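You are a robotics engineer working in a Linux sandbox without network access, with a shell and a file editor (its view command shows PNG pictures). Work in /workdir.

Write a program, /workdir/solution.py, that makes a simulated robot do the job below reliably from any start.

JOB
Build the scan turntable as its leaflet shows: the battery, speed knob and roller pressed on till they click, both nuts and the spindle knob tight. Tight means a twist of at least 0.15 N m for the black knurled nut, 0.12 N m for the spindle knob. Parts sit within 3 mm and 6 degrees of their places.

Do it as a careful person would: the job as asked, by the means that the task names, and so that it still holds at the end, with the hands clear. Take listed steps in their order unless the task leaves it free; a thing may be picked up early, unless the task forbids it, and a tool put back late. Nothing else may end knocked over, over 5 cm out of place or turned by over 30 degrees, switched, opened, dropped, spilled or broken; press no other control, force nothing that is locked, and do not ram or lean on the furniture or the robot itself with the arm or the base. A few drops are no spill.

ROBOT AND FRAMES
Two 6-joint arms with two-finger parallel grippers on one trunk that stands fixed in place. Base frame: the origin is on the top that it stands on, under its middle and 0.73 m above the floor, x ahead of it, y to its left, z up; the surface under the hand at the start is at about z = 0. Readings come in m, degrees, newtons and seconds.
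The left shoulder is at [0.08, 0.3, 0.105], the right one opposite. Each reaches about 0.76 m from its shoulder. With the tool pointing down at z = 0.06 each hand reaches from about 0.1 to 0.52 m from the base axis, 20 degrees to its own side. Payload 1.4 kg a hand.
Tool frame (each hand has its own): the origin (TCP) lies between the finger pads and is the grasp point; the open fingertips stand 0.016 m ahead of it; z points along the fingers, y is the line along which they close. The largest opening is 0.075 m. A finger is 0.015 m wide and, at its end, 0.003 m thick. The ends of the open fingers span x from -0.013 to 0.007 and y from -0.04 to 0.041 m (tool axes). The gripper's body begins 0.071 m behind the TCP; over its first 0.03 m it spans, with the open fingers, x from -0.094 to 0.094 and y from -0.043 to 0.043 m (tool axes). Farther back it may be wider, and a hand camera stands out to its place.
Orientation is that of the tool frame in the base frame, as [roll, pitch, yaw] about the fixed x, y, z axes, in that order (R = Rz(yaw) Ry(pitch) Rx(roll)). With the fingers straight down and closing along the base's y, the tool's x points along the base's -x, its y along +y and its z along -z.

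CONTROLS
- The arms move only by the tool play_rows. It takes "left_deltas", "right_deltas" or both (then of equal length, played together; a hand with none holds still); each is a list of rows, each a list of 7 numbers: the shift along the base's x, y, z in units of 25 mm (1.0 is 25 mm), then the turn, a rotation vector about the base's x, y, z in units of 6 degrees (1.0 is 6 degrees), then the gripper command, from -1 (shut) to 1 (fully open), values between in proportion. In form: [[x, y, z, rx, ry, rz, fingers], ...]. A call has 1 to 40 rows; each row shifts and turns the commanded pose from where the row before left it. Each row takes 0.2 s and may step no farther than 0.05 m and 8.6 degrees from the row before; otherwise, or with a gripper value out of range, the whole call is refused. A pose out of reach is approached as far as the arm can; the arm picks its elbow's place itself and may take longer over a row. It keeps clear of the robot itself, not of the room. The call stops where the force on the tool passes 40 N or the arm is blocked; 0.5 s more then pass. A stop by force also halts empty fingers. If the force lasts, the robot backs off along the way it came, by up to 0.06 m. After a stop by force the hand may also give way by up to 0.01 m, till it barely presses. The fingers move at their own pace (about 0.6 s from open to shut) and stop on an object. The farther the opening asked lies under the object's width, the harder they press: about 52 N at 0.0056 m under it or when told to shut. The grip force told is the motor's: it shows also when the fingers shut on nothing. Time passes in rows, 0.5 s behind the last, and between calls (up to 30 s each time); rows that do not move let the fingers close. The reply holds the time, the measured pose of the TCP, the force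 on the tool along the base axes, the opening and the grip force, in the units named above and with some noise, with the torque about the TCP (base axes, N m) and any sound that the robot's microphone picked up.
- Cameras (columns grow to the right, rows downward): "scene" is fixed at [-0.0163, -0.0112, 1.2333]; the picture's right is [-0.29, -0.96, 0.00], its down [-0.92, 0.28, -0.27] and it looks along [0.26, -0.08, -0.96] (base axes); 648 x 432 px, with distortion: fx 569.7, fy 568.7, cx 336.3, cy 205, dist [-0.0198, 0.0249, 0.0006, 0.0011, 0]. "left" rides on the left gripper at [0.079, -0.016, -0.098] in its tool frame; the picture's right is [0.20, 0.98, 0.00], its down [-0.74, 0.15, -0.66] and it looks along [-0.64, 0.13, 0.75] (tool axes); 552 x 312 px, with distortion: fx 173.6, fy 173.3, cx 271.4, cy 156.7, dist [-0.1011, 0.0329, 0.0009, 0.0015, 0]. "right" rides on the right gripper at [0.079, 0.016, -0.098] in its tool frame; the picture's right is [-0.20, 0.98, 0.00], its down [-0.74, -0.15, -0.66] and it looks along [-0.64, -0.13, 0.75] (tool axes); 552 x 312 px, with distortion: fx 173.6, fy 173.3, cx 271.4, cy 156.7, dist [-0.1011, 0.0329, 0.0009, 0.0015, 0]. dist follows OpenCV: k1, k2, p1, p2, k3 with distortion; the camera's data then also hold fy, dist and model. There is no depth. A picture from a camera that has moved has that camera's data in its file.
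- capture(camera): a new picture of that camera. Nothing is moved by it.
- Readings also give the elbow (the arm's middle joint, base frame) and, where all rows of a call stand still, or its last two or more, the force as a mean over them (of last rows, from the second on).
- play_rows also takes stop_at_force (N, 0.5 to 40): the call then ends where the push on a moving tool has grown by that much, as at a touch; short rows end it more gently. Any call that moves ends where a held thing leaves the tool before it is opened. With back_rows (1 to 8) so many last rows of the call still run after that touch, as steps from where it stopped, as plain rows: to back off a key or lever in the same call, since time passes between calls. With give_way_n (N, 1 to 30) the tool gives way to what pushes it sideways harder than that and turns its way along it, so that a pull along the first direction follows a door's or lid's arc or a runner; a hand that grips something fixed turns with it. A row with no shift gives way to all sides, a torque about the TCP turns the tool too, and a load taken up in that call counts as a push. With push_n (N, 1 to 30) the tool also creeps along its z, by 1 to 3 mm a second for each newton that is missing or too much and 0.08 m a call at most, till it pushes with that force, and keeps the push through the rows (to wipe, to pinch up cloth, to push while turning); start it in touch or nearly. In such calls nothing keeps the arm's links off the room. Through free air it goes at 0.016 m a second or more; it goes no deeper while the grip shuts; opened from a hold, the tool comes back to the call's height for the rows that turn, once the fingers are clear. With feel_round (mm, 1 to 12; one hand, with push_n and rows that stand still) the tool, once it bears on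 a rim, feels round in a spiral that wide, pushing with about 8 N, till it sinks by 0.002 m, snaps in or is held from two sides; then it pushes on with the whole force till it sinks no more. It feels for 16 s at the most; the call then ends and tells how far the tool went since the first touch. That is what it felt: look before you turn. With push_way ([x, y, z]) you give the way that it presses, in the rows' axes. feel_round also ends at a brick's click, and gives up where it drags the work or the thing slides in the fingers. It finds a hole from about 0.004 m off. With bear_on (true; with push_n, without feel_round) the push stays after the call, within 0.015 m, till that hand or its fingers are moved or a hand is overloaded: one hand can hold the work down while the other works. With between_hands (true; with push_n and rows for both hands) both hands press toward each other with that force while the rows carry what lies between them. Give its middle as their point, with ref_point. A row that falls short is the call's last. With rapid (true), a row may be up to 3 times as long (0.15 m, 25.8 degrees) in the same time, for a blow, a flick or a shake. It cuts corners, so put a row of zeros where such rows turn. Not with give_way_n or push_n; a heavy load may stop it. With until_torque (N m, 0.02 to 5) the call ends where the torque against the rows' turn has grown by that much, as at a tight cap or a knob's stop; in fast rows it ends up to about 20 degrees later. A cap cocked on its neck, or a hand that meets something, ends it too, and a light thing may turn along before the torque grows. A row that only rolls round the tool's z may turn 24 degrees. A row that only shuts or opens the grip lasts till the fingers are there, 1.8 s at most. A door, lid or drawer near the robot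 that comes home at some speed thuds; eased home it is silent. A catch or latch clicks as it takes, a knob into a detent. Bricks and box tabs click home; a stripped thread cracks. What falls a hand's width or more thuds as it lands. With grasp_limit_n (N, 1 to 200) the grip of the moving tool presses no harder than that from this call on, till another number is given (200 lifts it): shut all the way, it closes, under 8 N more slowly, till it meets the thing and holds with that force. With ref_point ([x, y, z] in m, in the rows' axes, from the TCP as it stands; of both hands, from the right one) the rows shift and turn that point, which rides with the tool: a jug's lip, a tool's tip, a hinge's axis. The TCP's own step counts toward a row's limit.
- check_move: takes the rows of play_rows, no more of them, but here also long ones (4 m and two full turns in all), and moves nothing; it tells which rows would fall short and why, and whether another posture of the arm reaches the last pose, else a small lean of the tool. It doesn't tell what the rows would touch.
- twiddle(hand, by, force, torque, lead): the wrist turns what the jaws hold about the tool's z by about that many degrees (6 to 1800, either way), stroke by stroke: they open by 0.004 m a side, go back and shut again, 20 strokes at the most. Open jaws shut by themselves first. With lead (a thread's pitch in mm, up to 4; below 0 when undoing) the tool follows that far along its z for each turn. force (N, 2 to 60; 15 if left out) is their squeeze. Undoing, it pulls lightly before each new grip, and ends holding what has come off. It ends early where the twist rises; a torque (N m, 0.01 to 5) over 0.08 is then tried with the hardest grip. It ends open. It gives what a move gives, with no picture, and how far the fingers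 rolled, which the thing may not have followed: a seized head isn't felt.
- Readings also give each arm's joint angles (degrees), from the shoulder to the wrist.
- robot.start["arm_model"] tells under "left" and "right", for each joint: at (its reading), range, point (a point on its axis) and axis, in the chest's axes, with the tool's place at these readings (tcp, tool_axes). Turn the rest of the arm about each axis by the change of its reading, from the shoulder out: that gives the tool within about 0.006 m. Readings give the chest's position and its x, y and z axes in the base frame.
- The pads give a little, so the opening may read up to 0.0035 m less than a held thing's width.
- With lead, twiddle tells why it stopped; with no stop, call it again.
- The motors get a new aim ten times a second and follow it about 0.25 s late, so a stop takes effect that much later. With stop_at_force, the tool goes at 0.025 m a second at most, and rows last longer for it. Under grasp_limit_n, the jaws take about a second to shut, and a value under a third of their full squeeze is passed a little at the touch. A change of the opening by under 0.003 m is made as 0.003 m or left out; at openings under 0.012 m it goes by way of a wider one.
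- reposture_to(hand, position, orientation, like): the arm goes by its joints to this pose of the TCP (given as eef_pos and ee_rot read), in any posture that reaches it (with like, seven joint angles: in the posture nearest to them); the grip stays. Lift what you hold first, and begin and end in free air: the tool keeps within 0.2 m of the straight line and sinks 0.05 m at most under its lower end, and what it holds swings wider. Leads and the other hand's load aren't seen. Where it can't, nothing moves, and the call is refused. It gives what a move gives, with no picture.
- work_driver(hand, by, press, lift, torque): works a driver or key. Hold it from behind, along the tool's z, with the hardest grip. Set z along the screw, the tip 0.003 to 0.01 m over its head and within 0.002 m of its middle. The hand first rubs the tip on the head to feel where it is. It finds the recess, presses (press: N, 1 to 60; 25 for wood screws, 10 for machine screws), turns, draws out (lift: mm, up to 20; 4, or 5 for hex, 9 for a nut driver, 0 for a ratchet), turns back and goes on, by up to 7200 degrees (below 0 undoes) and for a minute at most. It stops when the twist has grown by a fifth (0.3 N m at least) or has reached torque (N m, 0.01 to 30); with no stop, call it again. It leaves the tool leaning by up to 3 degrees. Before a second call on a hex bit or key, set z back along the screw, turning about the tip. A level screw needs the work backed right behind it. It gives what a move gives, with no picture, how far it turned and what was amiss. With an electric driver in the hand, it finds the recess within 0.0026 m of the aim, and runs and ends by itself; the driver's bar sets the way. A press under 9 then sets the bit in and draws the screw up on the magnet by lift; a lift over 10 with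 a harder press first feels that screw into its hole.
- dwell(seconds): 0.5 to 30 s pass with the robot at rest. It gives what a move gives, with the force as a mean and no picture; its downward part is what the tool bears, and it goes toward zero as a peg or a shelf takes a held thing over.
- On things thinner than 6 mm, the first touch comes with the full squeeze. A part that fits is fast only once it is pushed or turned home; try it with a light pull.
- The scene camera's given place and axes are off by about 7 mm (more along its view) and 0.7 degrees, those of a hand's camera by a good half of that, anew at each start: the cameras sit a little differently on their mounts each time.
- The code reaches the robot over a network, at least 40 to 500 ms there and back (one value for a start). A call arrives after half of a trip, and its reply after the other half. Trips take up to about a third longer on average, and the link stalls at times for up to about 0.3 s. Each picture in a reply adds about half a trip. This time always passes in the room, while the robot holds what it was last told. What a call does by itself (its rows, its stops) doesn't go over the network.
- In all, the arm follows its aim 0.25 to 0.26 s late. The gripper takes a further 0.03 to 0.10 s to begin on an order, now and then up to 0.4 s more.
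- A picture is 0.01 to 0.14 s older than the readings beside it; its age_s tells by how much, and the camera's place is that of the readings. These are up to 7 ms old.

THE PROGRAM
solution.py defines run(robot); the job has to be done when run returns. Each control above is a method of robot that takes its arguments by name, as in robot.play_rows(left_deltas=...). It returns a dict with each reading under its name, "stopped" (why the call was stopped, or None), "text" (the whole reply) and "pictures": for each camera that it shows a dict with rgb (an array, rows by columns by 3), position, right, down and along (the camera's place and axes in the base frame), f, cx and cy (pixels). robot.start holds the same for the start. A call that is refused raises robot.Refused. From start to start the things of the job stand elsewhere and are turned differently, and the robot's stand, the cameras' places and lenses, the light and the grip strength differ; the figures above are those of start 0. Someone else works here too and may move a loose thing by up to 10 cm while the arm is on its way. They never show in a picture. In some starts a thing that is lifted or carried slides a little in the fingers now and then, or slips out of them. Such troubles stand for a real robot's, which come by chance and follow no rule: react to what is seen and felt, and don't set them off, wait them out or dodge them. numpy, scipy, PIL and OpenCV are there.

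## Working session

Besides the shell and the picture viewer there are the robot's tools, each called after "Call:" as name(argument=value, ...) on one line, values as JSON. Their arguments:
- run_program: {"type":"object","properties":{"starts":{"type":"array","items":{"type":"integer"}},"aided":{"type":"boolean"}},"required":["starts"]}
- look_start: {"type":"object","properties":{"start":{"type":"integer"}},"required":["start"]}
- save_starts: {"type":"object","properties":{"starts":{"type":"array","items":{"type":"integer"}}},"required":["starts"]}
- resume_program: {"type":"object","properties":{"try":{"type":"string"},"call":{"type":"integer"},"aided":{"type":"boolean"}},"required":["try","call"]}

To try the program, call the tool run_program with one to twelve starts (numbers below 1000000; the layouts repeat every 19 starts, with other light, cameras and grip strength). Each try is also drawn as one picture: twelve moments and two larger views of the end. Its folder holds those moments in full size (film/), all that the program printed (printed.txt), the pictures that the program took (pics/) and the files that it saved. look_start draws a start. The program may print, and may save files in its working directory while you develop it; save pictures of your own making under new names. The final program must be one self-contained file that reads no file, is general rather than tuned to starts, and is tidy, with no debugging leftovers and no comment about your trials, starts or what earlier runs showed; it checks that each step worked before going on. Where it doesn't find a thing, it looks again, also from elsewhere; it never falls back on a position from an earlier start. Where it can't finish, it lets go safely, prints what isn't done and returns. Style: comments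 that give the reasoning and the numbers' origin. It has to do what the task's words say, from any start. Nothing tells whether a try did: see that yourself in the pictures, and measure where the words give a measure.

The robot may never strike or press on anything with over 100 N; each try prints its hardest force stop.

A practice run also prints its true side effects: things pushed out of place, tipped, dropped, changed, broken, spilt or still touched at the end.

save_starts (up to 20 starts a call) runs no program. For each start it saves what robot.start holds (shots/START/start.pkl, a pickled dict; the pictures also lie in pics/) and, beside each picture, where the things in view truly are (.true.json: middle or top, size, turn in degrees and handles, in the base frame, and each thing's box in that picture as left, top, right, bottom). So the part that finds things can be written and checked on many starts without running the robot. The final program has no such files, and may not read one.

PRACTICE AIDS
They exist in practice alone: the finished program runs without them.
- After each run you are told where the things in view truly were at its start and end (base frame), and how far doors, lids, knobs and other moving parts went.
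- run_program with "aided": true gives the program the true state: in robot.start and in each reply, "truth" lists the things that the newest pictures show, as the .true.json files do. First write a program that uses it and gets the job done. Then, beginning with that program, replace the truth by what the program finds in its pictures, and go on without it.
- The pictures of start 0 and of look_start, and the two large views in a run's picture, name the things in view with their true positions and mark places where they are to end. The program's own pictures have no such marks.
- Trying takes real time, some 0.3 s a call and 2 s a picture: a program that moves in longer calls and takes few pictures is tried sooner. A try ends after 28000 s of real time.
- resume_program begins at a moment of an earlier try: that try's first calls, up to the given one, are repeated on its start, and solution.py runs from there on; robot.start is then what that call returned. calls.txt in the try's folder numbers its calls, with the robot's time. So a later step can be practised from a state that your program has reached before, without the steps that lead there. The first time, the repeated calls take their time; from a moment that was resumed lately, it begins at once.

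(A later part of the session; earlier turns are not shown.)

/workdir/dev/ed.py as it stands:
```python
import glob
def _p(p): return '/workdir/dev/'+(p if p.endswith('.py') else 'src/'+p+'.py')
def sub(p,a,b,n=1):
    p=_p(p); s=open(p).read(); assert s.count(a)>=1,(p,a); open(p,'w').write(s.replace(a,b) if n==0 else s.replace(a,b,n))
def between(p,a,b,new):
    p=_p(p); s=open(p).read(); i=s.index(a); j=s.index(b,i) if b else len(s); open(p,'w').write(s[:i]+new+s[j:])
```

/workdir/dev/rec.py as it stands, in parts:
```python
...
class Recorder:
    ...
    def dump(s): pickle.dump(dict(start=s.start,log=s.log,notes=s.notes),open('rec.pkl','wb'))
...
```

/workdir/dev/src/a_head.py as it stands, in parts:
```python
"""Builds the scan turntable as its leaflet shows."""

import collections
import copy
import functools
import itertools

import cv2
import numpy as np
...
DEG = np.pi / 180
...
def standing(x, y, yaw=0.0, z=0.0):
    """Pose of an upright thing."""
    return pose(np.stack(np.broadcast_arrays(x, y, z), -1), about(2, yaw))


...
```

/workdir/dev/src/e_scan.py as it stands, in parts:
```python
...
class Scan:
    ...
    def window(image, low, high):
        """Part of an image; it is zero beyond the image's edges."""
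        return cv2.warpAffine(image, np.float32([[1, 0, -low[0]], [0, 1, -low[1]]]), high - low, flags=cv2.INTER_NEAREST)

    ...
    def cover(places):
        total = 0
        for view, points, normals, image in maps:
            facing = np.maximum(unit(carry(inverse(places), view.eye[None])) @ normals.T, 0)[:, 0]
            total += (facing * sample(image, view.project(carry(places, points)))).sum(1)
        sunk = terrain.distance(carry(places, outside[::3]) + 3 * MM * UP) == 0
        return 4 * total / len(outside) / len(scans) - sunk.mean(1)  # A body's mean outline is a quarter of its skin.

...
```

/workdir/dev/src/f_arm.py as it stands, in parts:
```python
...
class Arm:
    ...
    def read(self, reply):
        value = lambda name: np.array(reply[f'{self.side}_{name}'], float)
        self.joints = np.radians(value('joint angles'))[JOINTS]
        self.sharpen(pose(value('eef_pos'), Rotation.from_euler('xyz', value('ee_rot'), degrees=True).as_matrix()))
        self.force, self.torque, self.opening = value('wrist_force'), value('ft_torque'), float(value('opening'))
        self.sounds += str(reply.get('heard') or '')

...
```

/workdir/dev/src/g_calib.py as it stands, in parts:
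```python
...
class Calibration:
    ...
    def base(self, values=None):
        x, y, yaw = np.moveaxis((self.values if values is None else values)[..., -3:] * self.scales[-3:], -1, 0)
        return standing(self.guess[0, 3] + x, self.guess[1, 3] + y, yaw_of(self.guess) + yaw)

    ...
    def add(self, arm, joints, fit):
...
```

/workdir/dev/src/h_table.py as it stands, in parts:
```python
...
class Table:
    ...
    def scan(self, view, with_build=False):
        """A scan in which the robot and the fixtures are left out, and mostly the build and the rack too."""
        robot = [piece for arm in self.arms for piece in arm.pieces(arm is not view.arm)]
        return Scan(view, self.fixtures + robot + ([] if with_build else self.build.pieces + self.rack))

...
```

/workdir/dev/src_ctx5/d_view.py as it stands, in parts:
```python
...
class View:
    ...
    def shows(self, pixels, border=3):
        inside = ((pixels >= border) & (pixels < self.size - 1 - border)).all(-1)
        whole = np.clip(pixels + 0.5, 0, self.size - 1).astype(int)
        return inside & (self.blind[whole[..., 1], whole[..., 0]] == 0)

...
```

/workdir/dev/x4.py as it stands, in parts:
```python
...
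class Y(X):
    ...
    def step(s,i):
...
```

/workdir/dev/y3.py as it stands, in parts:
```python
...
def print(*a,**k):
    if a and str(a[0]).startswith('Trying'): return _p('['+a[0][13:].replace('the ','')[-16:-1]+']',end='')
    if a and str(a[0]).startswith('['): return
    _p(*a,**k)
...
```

```bash
cd /workdir/dev; grep -n "least_squares\|\.force\b" src/*.py | cut -c1-170; awk 'length>120 {print FILENAME":"FNR": "length}' src/*.py | wc -l; python - <<'EOF'
import glob
for f in sorted(glob.glob('/workdir/dev/src/*.py')):
    for i,l in enumerate(open(f).read().splitlines(),1):
        if len(l)>124 and not l.endswith('# DEV'): print(f[-12:-3],i,len(l),l)
EOF
```

```text
src/a_head.py:11:from scipy.optimize import least_squares
src/f_arm.py:49:        self.force, self.torque, self.opening = value('wrist_force'), value('ft_torque'), float(value('opening'))
src/j_hand.py:128:        note('peck', spot=spot, at=self.where(), h=self.height, F=self.arm.force, up=miss[2], depth=depth, drift=self.drift)  # DEV
src/j_hand.py:166:            note('sink', at=self.where(), h=self.height, F=self.arm.force, up=self.arm.held_up, rocks=rocks)  # DEV
src/j_hand.py:172:                note('press', at=self.where(), h=self.height, F=self.arm.force, up=self.arm.held_up, snap=self.clicked)  # DEV
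src/j_hand.py:256:                note('rock', at=self.where(), h=self.height, F=self.arm.force, up=self.arm.held_up, rocks=0)  # DEV
src/j_hand.py:329:        note('stroke', stop=stop, T=arm.torque[2], F=arm.force, reached=self.angle, at=(inverse(self.base @ self.table.place(self.step)) @ self.hold.thi
73
src/c_kit 51 128         lying = [min((self.resting(yaw, lean) for lean in range(84, 97)), key=lambda rest: carry(rest, self.middle[None])[0, 2])
src/c_kit 84 126 SPINDLE_KNOB = Kind('spindle knob', [Cylinder(16.7, 0.5, 14, 'mirror'), Cylinder(16.5, 14, 15, 'metal')], 9, (33,), marked=-1)
src/c_kit 85 126 PEG = Kind('marker peg', [Cylinder(3.8, 0.2, 9, 'blue'), Cylinder(6.25, 9, 31, 'blue'), Ball(7.75, 36.1, 'white')], 27, (15,))
src/e_kin 131 128     balls += [[x * MM, side * (opening / 2 + 13 * MM), (x / 2 - 25) * MM, 11 * MM] for x in (-60, -70, -80) for side in (-1, 1)]
rc/e_scan 117 126         excess, visible, mat = (self.window(image, low - reach, high + reach) for image in (self.excess, self.open, self.mat))
rc/e_scan 154 127         misfit = lambda tones: length(np.maximum(np.abs(self.tones - tones - SHADE / 2) - np.abs(SHADE) / 2, 0) * TONE_WEIGHTS)
rc/e_scan 166 128         labels = ndimage.label(ndimage.binary_opening((self.open > self.mat) & (self.tones[..., 2] > -0.4), np.ones((3, 3))))[0]
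rc/e_scan 196 129         points, normals = (RANDOM.dirichlet([1, 1, 1], len(faces))[..., None] * corners[faces]).sum(1), hull.equations[faces, :3]
rc/e_scan 238 126             places = np.vstack([places, nudged(RANDOM.choice(places, count) @ pose(kind.middle), steps) @ pose(-kind.middle)])
rc/e_scan 249 137     families = [breed(standing(*near[:2], heading * DEG) @ posture, sway) for posture, sway in postures for heading in range(0, 360, 45)]
src/f_arm 103 126         course[1:] = [aim for a, b, count in zip(course, course[1:], counts) for aim in np.linspace(a, b, int(count) + 1)[1:]]
src/f_arm 147 128             aims.append(np.clip(goal + self.bias + SLACK * self.lag, self.motors.low + 0.3 * DEG, self.motors.high - 0.3 * DEG))
src/f_arm 298 130             joints = joints[(self.clearances(terrain, joints, WIDEST).min(1) > margin) & (self.bend(joints) > STRAIGHT + 5 * DEG)]
c/h_table 40 128     rows, columns = np.nonzero(ndimage.binary_opening(length((scan.tones - TONES['wood']) * TONE_WEIGHTS) < 0.55, iterations=2))
c/h_table 54 126     return max((Fit(view, shape, place, doubt, others) for place in guess @ standing(0, 0, turns)), key=lambda fit: fit.match)
c/h_table 192 131         points = np.array([[x, self.base[1, 3] + y, 0] for x in np.arange(0.06, 0.64, 0.03) for y in np.arange(-0.42, 0.43, 0.03)])
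c/h_table 194 125         points = points[~(view.shows(view.project(points)) & (mat > 0)) & [terrain.is_bare(point, 0.02) for point in points]]
c/h_table 221 127         """The points on the table or the build about which the scene camera shows most signs of a part, the plainest first."""
c/h_table 223 128         outline = cv2.convexHull(np.argwhere(ndimage.binary_opening(self.overview.mat, iterations=4))[:, ::-1].astype(np.int32))
rc/i_plan 39 130         costs[fine] = np.where((tips > -1 * MM - leeway) & (rest > 3 * MM - leeway) & (bend > 25 * DEG - 3 * slack), cost, np.inf)
rc/i_plan 96 126     """The best next move with one of these parts, or None.  `variety` adds random costs, so that a retry goes another way."""
rc/i_plan 105 125     picks = {(arm, part): grip_costs(arm, terrains[arm], kind, part.pose, spare) + noise() for arm in arms for part in parts}
rc/i_plan 161 129                     yield from (Righting(row.min() + cost + (wrapped(lean, 90) / 25) ** 2, arm, part, grip_pose(kind, yaw, tilt),
rc/i_plan 162 132                                          kind.grips[yaw], spare, target) for cost, target in landings(arm, yaw, tilt, lean)[:count])
rc/j_hand 65 129             scores.append(np.sum(np.maximum(tones[..., 2] - tones[..., 1], 0) * scan.window(blue, low, low + cover.shape[::-1])))
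rc/j_hand 201 127             self.seat, off = base @ self.table.place(self.step, self.turn), wrapped(yaw_of(platter.pose), PLATTER.period * DEG)
rc/j_hand 207 141             here, there = (base @ platter.pose @ standing(0, 0, [0, -np.clip(off, -15 * DEG, 15 * DEG)]) @ standing(*self.step.at))[:, :3, 3]
rc/j_hand 297 127         return levelled(self.table.place(self.step, self.turn), self.top - min(self.PITCH * self.turned / (2 * np.pi), 7 * MM))
rc/j_hand 317 132         fine = np.isfinite(tool_costs(self.arm, self.table.terrain(self.arm), raised(self.tools(angles), self.step.seat - self.top),
src/k_job 140 129         part = find_stray(kind, [Scan(view, table.fixtures) for view in views], table.solids(known), [table.build] + known, lead)
```

```bash
cd /workdir/dev; cat > /tmp/e7.py <<'EOF'
from ed import *
sub('a_head', "from scipy.optimize import least_squares\n", "")
sub('f_arm', "        self.force, self.torque, self.opening = value('wrist_force'), value('ft_torque'), float(value('opening'))\n",
 "        self.torque, self.opening = value('ft_torque'), float(value('opening'))\n        self.force = value('wrist_force')  # DEV\n")
sub('a_head', '"""Builds the scan turntable as its leaflet shows."""', '''"""Builds the scan turntable as its leaflet shows.

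The arms' readings are off by degrees and the fits are about a millimetre, so first both arms and
all cameras are calibrated on the turntable's base.  Then, step by step of the leaflet: the scene
camera proposes where the part lies, a hand's camera confirms it, the grip is measured in a picture,
the part is felt into its place, and a click, a twist or another picture tells that it sits there.
Whatever goes amiss raises a Setback, upon which the hands are cleared and the step is taken up anew.
"""''')
sub('j_hand', """            here, there = (base @ platter.pose @ standing(0, 0, [0, -np.clip(off, -15 * DEG, 15 * DEG)]) @ standing(*self.step.at))[:, :3, 3]
""", """            turns = standing(0, 0, [0, -np.clip(off, -15 * DEG, 15 * DEG)])
            here, there = (base @ platter.pose @ turns @ standing(*self.step.at))[:, :3, 3]
""")
sub('j_hand', """            scores.append(np.sum(np.maximum(tones[..., 2] - tones[..., 1], 0) * scan.window(blue, low, low + cover.shape[::-1])))
""", """            stem = np.maximum(tones[..., 2] - tones[..., 1], 0)
            scores.append(np.sum(stem * scan.window(blue, low, low + cover.shape[::-1])))
""")
EOF
PYTHONPATH=. python /tmp/e7.py; cat > wrap.py <<'EOF'
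"""wraps code lines over 120 columns inside their brackets; lists what it cannot"""
import glob,ast,io,tokenize
W=120
for f in sorted(glob.glob('/workdir/dev/src/*.py')):
    src=open(f).read(); L=src.split('\n'); cands={}; stack=[]; prev=None; trailing=set()
    for t in tokenize.generate_tokens(io.StringIO(src).readline):
        r,c=t.start
        if t.type==tokenize.COMMENT: trailing.add(r)
        if stack and prev and prev.end[0]==r and t.type not in(tokenize.NL,tokenize.COMMENT):
            kind=0 if t.string=='for' else 1 if t.string in('if','else') else 2 if prev.string==',' else 3 if t.string in('and','or','&','+','*','/','-','@') and prev.end[1]<c and prev.string not in(',','(') else None
            infor=prev.string==',' and stack[-1][2]
            if kind is not None and not infor and t.string not in')]}': cands.setdefault(r,[]).append((len(stack),kind,c,stack[-1][1]+1))
        if t.string=='for' and stack: stack[-1][2]=True
        if t.string=='in' and stack: stack[-1][2]=False
        if t.type==tokenize.OP and t.string in '([{': stack.append([r,c,False])
        if t.type==tokenize.OP and t.string in ')]}': stack.pop()
        prev=t
    for r in range(len(L),0,-1):
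        l=L[r-1]
        if len(l)<=W or l.endswith('# DEV'): continue
        ok=[(d,k,-c,c,a) for d,k,c,a in cands.get(r,[]) if c<=W and a+len(l)-c<=W and a<78 and len(l)-c>6 and c-a>12]
        nxt_cont=L[r].startswith(' '*(len(l)-len(l.lstrip())+9)) if r<len(L) else False
        if not ok or r in trailing or nxt_cont: print(f[-12:-3],r,len(l),l.strip()); continue
        *_,c,a=min(ok); L[r-1:r]=[l[:c].rstrip(),' '*a+l[c:]]
    new='\n'.join(L); assert ast.dump(ast.parse(new))==ast.dump(ast.parse(src)); open(f,'w').write(new)
EOF
cp -r src src_bak19; python wrap.py; diff -r src_bak19 src | grep '^>' | cut -c3- | head -90
```

```text
src/c_kit 51 128 lying = [min((self.resting(yaw, lean) for lean in range(84, 97)), key=lambda rest: carry(rest, self.middle[None])[0, 2])
c/g_calib 45 123 return seen[0], gap(seen[1:], seen[0]).T / 1e-4, FINGER_SCATTER if joints is None else far @ CAMERA_SCATTER @ far.T
c/h_table 236 121 spots = [spot for spot in spots if spot[1] < self.base[1, 3] + 0.3 and terrain.is_bare(spot, kind.radius + 0.018)
c/h_table 221 127 """The points on the table or the build about which the scene camera shows most signs of a part, the plainest first."""
c/h_table 190 124 """The points of the table at which the overview shows neither the mat nor a known thing, amid most others first."""
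c/h_table 100 123 """A malus for what lies well beyond the yellow line, 0.35 m left of the base, where the neighbour's things are."""
c/h_table 27 124 """The room that the leaflets and their stands take, in strips: ours is behind the base, the neighbour's to its left."""
rc/i_plan 161 129 yield from (Righting(row.min() + cost + (wrapped(lean, 90) / 25) ** 2, arm, part, grip_pose(kind, yaw, tilt),
rc/i_plan 114 121 moves += [Move(arm, part, spare, carry_costs(kind, costs, there[arm]) + onward[:, None, None] + detour, spot)
rc/i_plan 112 123 onward = np.array([min((carry_costs(kind, np.roll(there[arm], -i, 1), ends[arm]) + same).min() for arm in arms)
rc/i_plan 96 126 """The best next move with one of these parts, or None.  `variety` adds random costs, so that a retry goes another way."""
rc/j_hand 319 132 fine = np.isfinite(tool_costs(self.arm, self.table.terrain(self.arm), raised(self.tools(angles), self.step.seat - self.top),
rc/j_hand 202 127 self.seat, off = base @ self.table.place(self.step, self.turn), wrapped(yaw_of(platter.pose), PLATTER.period * DEG)
rc/j_hand 145 124 ending = (1 - near) * np.exp(-0.5 * (below / (0.45 * MM)) ** 2) + 0.3 * near * (np.abs(below - 1.7 * MM) < 1.7 * MM)
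src/k_job 77 121 """A picture of a point by the nearer hand that can see it, 35 degrees or more from the earlier ones; or None."""
NUT = Kind('nut', [Cylinder(7, 0, 4, 'black'), Cylinder(10.9, 4, 15.8, 'black')], 12, (22,),
           rings=[(0, 0, 3.1, 15.8, 1)])
SPINDLE_KNOB = Kind('spindle knob', [Cylinder(16.7, 0.5, 14, 'mirror'), Cylinder(16.5, 14, 15, 'metal')], 9, (33,),
                    marked=-1)
PEG = Kind('marker peg', [Cylinder(3.8, 0.2, 9, 'blue'), Cylinder(6.25, 9, 31, 'blue'), Ball(7.75, 36.1, 'white')],
           27, (15,))
    balls += [[x * MM, side * (opening / 2 + 13 * MM), (x / 2 - 25) * MM, 11 * MM] for x in (-60, -70, -80)
              for side in (-1, 1)]
        corners = [[[across.start, down.start], [across.stop, down.stop]]
                   for down, across in ndimage.find_objects(labels)]
        outlines = np.split(((pixels - low + 0.5) * fine).astype(np.int32),
                            np.cumsum([len(points) for points, _ in faces]))
        return cv2.warpAffine(image, np.float32([[1, 0, -low[0]], [0, 1, -low[1]]]), high - low,
                              flags=cv2.INTER_NEAREST)
        excess, visible, mat = (self.window(image, low - reach, high + reach)
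                                for image in (self.excess, self.open, self.mat))
                cv2.fillConvexPoly(image, cv2.convexHull(self.view.project(piece).round().astype(np.int32)),
                                   TONES[look])
        misfit = lambda tones: length(np.maximum(np.abs(self.tones - tones - SHADE / 2) - np.abs(SHADE) / 2, 0)
                                      * TONE_WEIGHTS)
        labels = ndimage.label(ndimage.binary_opening((self.open > self.mat) & (self.tones[..., 2] > -0.4),
                                                      np.ones((3, 3))))[0]
        points, normals = (RANDOM.dirichlet([1, 1, 1], len(faces))[..., None]
                           * corners[faces]).sum(1), hull.equations[faces, :3]
            votes += end * kind.marked * facing ** 2 * np.clip(sample(scan.tones[..., 0], pixels).std() - 0.05,
                                                               -0.03, 0.03)
            places = np.vstack([places, nudged(RANDOM.choice(places, count) @ pose(kind.middle), steps)
                                @ pose(-kind.middle)])
                worth += 1.5 * np.mean([edge_scores(scan.view, kind, places[0], places, others, blur)
                                        for scan in scans], 0)
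    postures += [(raised(kind.resting(yaw, lean), near[2] / 2 + 5 * MM), 1) for yaw in kind.sides
                 for lean in (20, 60, 110)]
    families = [breed(standing(*near[:2], heading * DEG) @ posture, sway) for posture, sway in postures
                for heading in range(0, 360, 45)]
        course[1:] = [aim for a, b, count in zip(course, course[1:], counts)
                      for aim in np.linspace(a, b, int(count) + 1)[1:]]
        course = np.vstack([np.linspace(self.aim, stages[0], 18)[1:],
                            near[self.reaches(near) & (near[:, 2] > 20 * DEG)]])
            aims.append(np.clip(goal + self.bias + SLACK * self.lag, self.motors.low + 0.3 * DEG,
                                self.motors.high - 0.3 * DEG))
                          from_line(middles, points[..., 1, :], points[..., 0, :] * [1, 1, 0])) - hand[:, 3]
               - 0.025) / 2
        leans, shifts = (axis.reshape(-1, 1)
                         for axis in np.meshgrid(np.arange(0, 76, 3) * DEG, np.arange(0, 0.1, 0.015)))
            fine = np.vstack([np.linspace(a, b, 2 + int(np.abs(b - a).max() / (1.5 * DEG)))
                              for a, b in zip(way, way[1:])])
            joints = joints[(self.clearances(terrain, joints, WIDEST).min(1) > margin)
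                            & (self.bend(joints) > STRAIGHT + 5 * DEG)]
        strips += [carry(place, block((x, x + 10), (-216 - spare, 216 + spare), (-3, spare)))
                   for x in range(-153, 153, 10)]
    rows, columns = np.nonzero(ndimage.binary_opening(length((scan.tones - TONES['wood']) * TONE_WEIGHTS) < 0.55,
                                                      iterations=2))
    return max((Fit(view, shape, place, doubt, others) for place in guess @ standing(0, 0, turns)),
               key=lambda fit: fit.match)
            self.clutter = [piece for piece in self.clutter
                            if length(piece.mean(0) - fit.pose[:3, 3]) > kind.radius + 0.02]
        points = np.array([[x, self.base[1, 3] + y, 0] for x in np.arange(0.06, 0.64, 0.03)
                           for y in np.arange(-0.42, 0.43, 0.03)])
        points = points[~(view.shows(view.project(points)) & (mat > 0))
                        & [terrain.is_bare(point, 0.02) for point in points]]
        near = [thing.pose[:3, 3]
                for thing in unsure if not self.trusts(thing)] + [piece.mean(0) for piece in self.clutter]
        grid = [np.array([x, self.base[1, 3] + y, 0]) for x in (0.1, 0.26, 0.42, 0.57)
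                for y in np.arange(-0.45, 0.5, 0.15)]
        outline = cv2.convexHull(np.argwhere(ndimage.binary_opening(self.overview.mat,
                                                                    iterations=4))[:, ::-1].astype(np.int32))
        costs[fine] = np.where((tips > -1 * MM - leeway) & (rest > 3 * MM - leeway) & (bend > 25 * DEG - 3 * slack),
                               cost, np.inf)
        strokes = sum(np.logical_and.accumulate([np.roll(fine, way * i, 1) for i in range(1, 6)]).sum(0)
                      for way in (-1, 1))
    picks = {(arm, part): grip_costs(arm, terrains[arm], kind, part.pose, spare) + noise() for arm in arms
             for part in parts}
            if best.arm.admits(best.arm.link.inverse(best.part.pose @ best.grip), min(best.width + spare, WIDEST),
                               margin):
                                         kind.grips[yaw], spare, target)
                                for cost, target in landings(arm, yaw, tilt, lean)[:count])
            self.grip = nudged(self.grip, np.r_[0, 0, 0, np.cross(self.grip[:3, 2],
                                                                  unit(self.grip[:3, 2] * [1, 0, 1]))])
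        slid = search_fit(view, self.kind, guess, doubt + spread(4 * MM * UP, 0),
                          others) if stayed.match < 0.85 else stayed
        return levelled(self.table.place(self.step, self.turn),
                        self.top - min(self.PITCH * self.turned / (2 * np.pi), 7 * MM))
        arm.follow([arm.goal] * 2
                   + [*arm.link.inverse(raised(self.tools(back), np.linspace(0, 6 * MM, len(back))))], 0.8)
        before, after = (search_fit(table.scan(v, with_build=True).view, BASE, table.base, doubt)
                         for v in (first, view))
        part = find_stray(kind, [Scan(view, table.fixtures) for view in views], table.solids(known),
                          [table.build] + known, lead)
```

```bash
cd /workdir/dev; ls; ls src; wc -l src/*; python wrap.py
```

```text
V.pkl
V2.pkl
V3.pkl
V4.pkl
aid.py
aim.py
bba.py
bfit.py
bt.py
build.py
cal17.pkl
col.py
dims.py
dims1.pkl
e1.py
e2.py
e3.py
e4.py
e5.py
ed.py
ffit.py
fke.py
fr.py
kin.py
lg.py
lib.py
lint.py
mock.py
mot.py
old
p1.py
p2.py
rec.py
refit.py
sh.py
slack.pkl
src
src_bak11
src_bak12
src_bak13
src_bak14
src_bak15
src_bak16
src_bak18
src_bak19
src_ctx5
sv.py
t1.py
t10.py
t100.py
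t101.py
t102.py
t103.py
t104.py
t105.py
t106.py
t107.py
t108.py
t109.py
t11.py
t110.py
t111.py
t112.py
t113.py
t12.py
t120.py
t121.py
t122.py
t123.py
t124.py
t125.py
t126.py
t13.py
t14.py
t15.py
t16.py
t17.py
t18.py
t19.py
t2.py
t20.py
t21.py
t22.py
t23.py
t24.py
t25.py
t26.py
t27.py
t28.py
t29.py
t3.py
t30.py
t31.py
t32.py
t33.py
t34.py
t35.py
t36.py
t37.py
t38.py
t39.py
t4.py
t40.py
t41.py
t42.pkl
t42.py
t43.py
t44.py
t45.pkl
t45.py
t46.py
t47.py
t48.py
t49.py
t5.py
t50.py
t51.py
t52.py
t53.py
t54.py
t55.py
t56.py
t57.py
t58.py
t59.py
t6.py
t60.py
t61.py
t62.py
t63.py
t64.py
t65.py
t66.py
t67.py
t68.py
t69.py
t7.py
t70.py
t71.py
t72.py
t73.py
t74.py
t75.py
t76.py
t77.py
t78.py
t8.py
t80.py
t81.py
t82.py
t83.py
t84.py
t85.py
t86.py
t87.py
t88.py
t89.py
t9.py
t90.py
t91.py
t92.py
t93.py
t94.py
t95.py
t96.py
t97.py
t98.py
t99.py
tl.py
vis.py
vw.py
wrap.py
x1.py
x2.py
x20.py
x3.py
x4.py
x5.py
x6.py
x7.py
xl.py
y1.py
y2.py
y3.py
y9.py
a_head.py
b_shapes.py
c_kit.py
d_view.py
e_kin.py
e_scan.py
f_arm.py
g_calib.py
h_table.py
i_plan.py
j_hand.py
k_job.py
   137 src/a_head.py
   174 src/b_shapes.py
   116 src/c_kit.py
   169 src/d_view.py
   171 src/e_kin.py
   276 src/e_scan.py
   307 src/f_arm.py
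    79 src/g_calib.py
   292 src/h_table.py
   182 src/i_plan.py
   375 src/j_hand.py
   399 src/k_job.py
  2677 total
src/c_kit 51 128 lying = [min((self.resting(yaw, lean) for lean in range(84, 97)), key=lambda rest: carry(rest, self.middle[None])[0, 2])
c/g_calib 45 123 return seen[0], gap(seen[1:], seen[0]).T / 1e-4, FINGER_SCATTER if joints is None else far @ CAMERA_SCATTER @ far.T
c/h_table 245 121 spots = [spot for spot in spots if spot[1] < self.base[1, 3] + 0.3 and terrain.is_bare(spot, kind.radius + 0.018)
c/h_table 229 127 """The points on the table or the build about which the scene camera shows most signs of a part, the plainest first."""
c/h_table 194 124 """The points of the table at which the overview shows neither the mat nor a known thing, amid most others first."""
c/h_table 103 123 """A malus for what lies well beyond the yellow line, 0.35 m left of the base, where the neighbour's things are."""
c/h_table 27 124 """The room that the leaflets and their stands take, in strips: ours is behind the base, the neighbour's to its left."""
rc/i_plan 165 129 yield from (Righting(row.min() + cost + (wrapped(lean, 90) / 25) ** 2, arm, part, grip_pose(kind, yaw, tilt),
rc/i_plan 117 121 moves += [Move(arm, part, spare, carry_costs(kind, costs, there[arm]) + onward[:, None, None] + detour, spot)
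rc/i_plan 115 123 onward = np.array([min((carry_costs(kind, np.roll(there[arm], -i, 1), ends[arm]) + same).min() for arm in arms)
rc/i_plan 98 126 """The best next move with one of these parts, or None.  `variety` adds random costs, so that a retry goes another way."""
rc/j_hand 322 132 fine = np.isfinite(tool_costs(self.arm, self.table.terrain(self.arm), raised(self.tools(angles), self.step.seat - self.top),
rc/j_hand 204 127 self.seat, off = base @ self.table.place(self.step, self.turn), wrapped(yaw_of(platter.pose), PLATTER.period * DEG)
rc/j_hand 147 124 ending = (1 - near) * np.exp(-0.5 * (below / (0.45 * MM)) ** 2) + 0.3 * near * (np.abs(below - 1.7 * MM) < 1.7 * MM)
src/k_job 77 121 """A picture of a point by the nearer hand that can see it, 35 degrees or more from the earlier ones; or None."""
```

```bash
cd /workdir/dev; cat ed.py; cat src/a_head.py; sed -n 40,60p src/c_kit.py
```

```text
import glob
def _p(p): return '/workdir/dev/'+(p if p.endswith('.py') else 'src/'+p+'.py')
def sub(p,a,b,n=1):
    p=_p(p); s=open(p).read(); assert s.count(a)>=1,(p,a); open(p,'w').write(s.replace(a,b) if n==0 else s.replace(a,b,n))
def between(p,a,b,new):
    p=_p(p); s=open(p).read(); i=s.index(a); j=s.index(b,i) if b else len(s); open(p,'w').write(s[:i]+new+s[j:])
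"""Builds the scan turntable as its leaflet shows.

The arms' readings are off by degrees and the fits are about a millimetre, so first both arms and
all cameras are calibrated on the turntable's base.  Then, step by step of the leaflet: the scene
camera proposes where the part lies, a hand's camera confirms it, the grip is measured in a picture,
the part is felt into its place, and a click, a twist or another picture tells that it sits there.
Whatever goes amiss raises a Setback, upon which the hands are cleared and the step is taken up anew.
"""

import collections
import copy
import functools
import itertools

import cv2
import numpy as np
from scipy import ndimage
from scipy.spatial import ConvexHull
from scipy.spatial.transform import Rotation

MM = 0.001
DEG = np.pi / 180
UP = np.array([0.0, 0.0, 1.0])
RANDOM = np.random.default_rng(0)


class Setback(Exception):
    """Something did not go as planned; the step has to be taken up anew."""


# ---------------------------------------------------------------------------
# Poses: 4 x 4 matrices; all helpers also take stacks of them.
# ---------------------------------------------------------------------------

def turn(vector):
    """Rotation matrix of a rotation vector."""
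    vector = np.asarray(vector, float)
    flat = Rotation.from_rotvec(vector.reshape(-1, 3)).as_matrix()
    return flat.reshape(vector.shape[:-1] + (3, 3))


def turn_vector(matrix):
    """Rotation vector of a rotation matrix."""
    flat = Rotation.from_matrix(matrix.reshape(-1, 3, 3)).as_rotvec()
    return flat.reshape(matrix.shape[:-1])


def about(axis, angle):
    """Rotation about the x, y or z axis (0, 1, 2)."""
    return turn(np.asarray(angle, float)[..., None] * np.eye(3)[axis])


def pose(position=(0, 0, 0), rotation=np.eye(3)):
    position = np.asarray(position, float)
    out = np.zeros(np.broadcast_shapes(position.shape[:-1], rotation.shape[:-2]) + (4, 4))
    out[..., :3, :3], out[..., :3, 3], out[..., 3, 3] = rotation, position, 1
    return out


def standing(x, y, yaw=0.0, z=0.0):
    """Pose of an upright thing."""
    return pose(np.stack(np.broadcast_arrays(x, y, z), -1), about(2, yaw))


def inverse(t):
    back = np.swapaxes(t[..., :3, :3], -1, -2)
    return pose(-(back @ t[..., :3, 3:])[..., 0], back)


def carry(t, points):
    """Points (n x 3) taken through a pose, or through each pose of a stack."""
    return points @ np.swapaxes(t[..., :3, :3], -1, -2) + t[..., None, :3, 3]


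def shifted(t, shift):
    return pose(t[..., :3, 3] + shift, t[..., :3, :3])


def raised(t, height):
    return shifted(t, np.asarray(height)[..., None] * UP)


def nudged(t, step):
    """The pose shifted by step[:3] and turned about its own origin by step[3:]."""
    return pose(t[..., :3, 3] + step[..., :3], turn(step[..., 3:]) @ t[..., :3, :3])


def gap(a, b):
    """The step that nudges pose b into pose a."""
    spin = turn_vector(a[..., :3, :3] @ np.swapaxes(b[..., :3, :3], -1, -2))
    return np.concatenate([a[..., :3, 3] - b[..., :3, 3], spin], -1)


def yaw_of(t):
    return np.arctan2(t[..., 1, 0], t[..., 0, 0])


def levelled(t, z=0.0):
    """The upright pose at this height that is nearest to a pose."""
    return standing(*t[:2, 3], yaw_of(t), z)


def lean_of(t):
    """Angle between a pose's z axis and the vertical."""
    return np.arccos(np.clip(t[..., 2, 2], -1, 1))


def wrapped(angle, period=2 * np.pi):
    return (angle + period / 2) % period - period / 2


def length(v):
    return np.linalg.norm(v, axis=-1)


def unit(v):
    return v / (length(v)[..., None] + 1e-12)


def lever(arm):
    """Matrix that turns a step about one point into the same step about a point `arm` from it."""
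    out = np.eye(6)
    out[:3, 3:] = np.cross(np.eye(3), arm).T
    return out


def spread(shift, spin, axes=np.eye(3), arm=np.zeros(3)):
    """Covariance of a step, from the standard deviations of a shift along and a turn about these
    axes; the step is taken about a point `arm` from the middle of that turn."""
    root = lever(arm) @ np.kron(np.eye(2), axes) * np.r_[np.broadcast_to(shift, 3), np.broadcast_to(spin, 3)]
    return root @ root.T


def from_line(points, start, end):
    """Distances of points from the straight piece between two others."""
    off, run = points - start[..., None, :], (end - start)[..., None, :]
    return length(off - np.clip((off * run).sum(-1) / ((run * run).sum(-1) + 1e-12), 0, 1)[..., None] * run)
    def __init__(self, name, solids, level, widths, round=True, period=15, marked=0, **marks):
        super().__init__(solids, **marks)
        self.marked, self.ends = marked, {-1: self.pieces[0][:, 2].min(), 1: self.pieces[0][:, 2].max()}
        self.flip = pose(sum(self.ends.values()) * UP, about(1, np.pi))
        self.name, self.level, self.period = name, level * MM, period
        self.grips = {yaw: widths[0] * MM for yaw in range(0, 360, 15)} if round else {
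            yaw + half: width * MM for yaw, width in zip((0, 90), widths) for half in (0, 180) if width}
        # The turns in which it is looked for; a long thing takes finer ones.
        self.upright = standing(0, 0, np.arange(0, period, 15 if self.radius > 0.04 else 30) * DEG)
        # The lines about which it may tip over, and the postures in which it stays; a flat part doesn't stay on edge.
        self.sides = range(0, period, 30 if round else 90)
        lying = [min((self.resting(yaw, lean) for lean in range(84, 97)), key=lambda rest: carry(rest, self.middle[None])[0, 2])
                 for yaw in self.sides]
        self.rests = [np.eye(4)] + lying * bool(self.height > 0.6 * np.ptp(self.hull[:, :2], axis=0).min())
        # The leans from which it safely falls back on its foot.
        topples = np.arctan2(np.ptp(self.pieces[0][:, :2], axis=0).min(), self.height) / DEG
        self.tips = [lean for lean in range(-30, 31, 15) if abs(lean) <= max(0, topples - 18)]

    def resting(self, yaw, lean):
        """The part on the table, tipped by `lean` about the line along which grips of this yaw close."""
        rotation = about(1, lean * DEG) @ about(2, -yaw * DEG)
```

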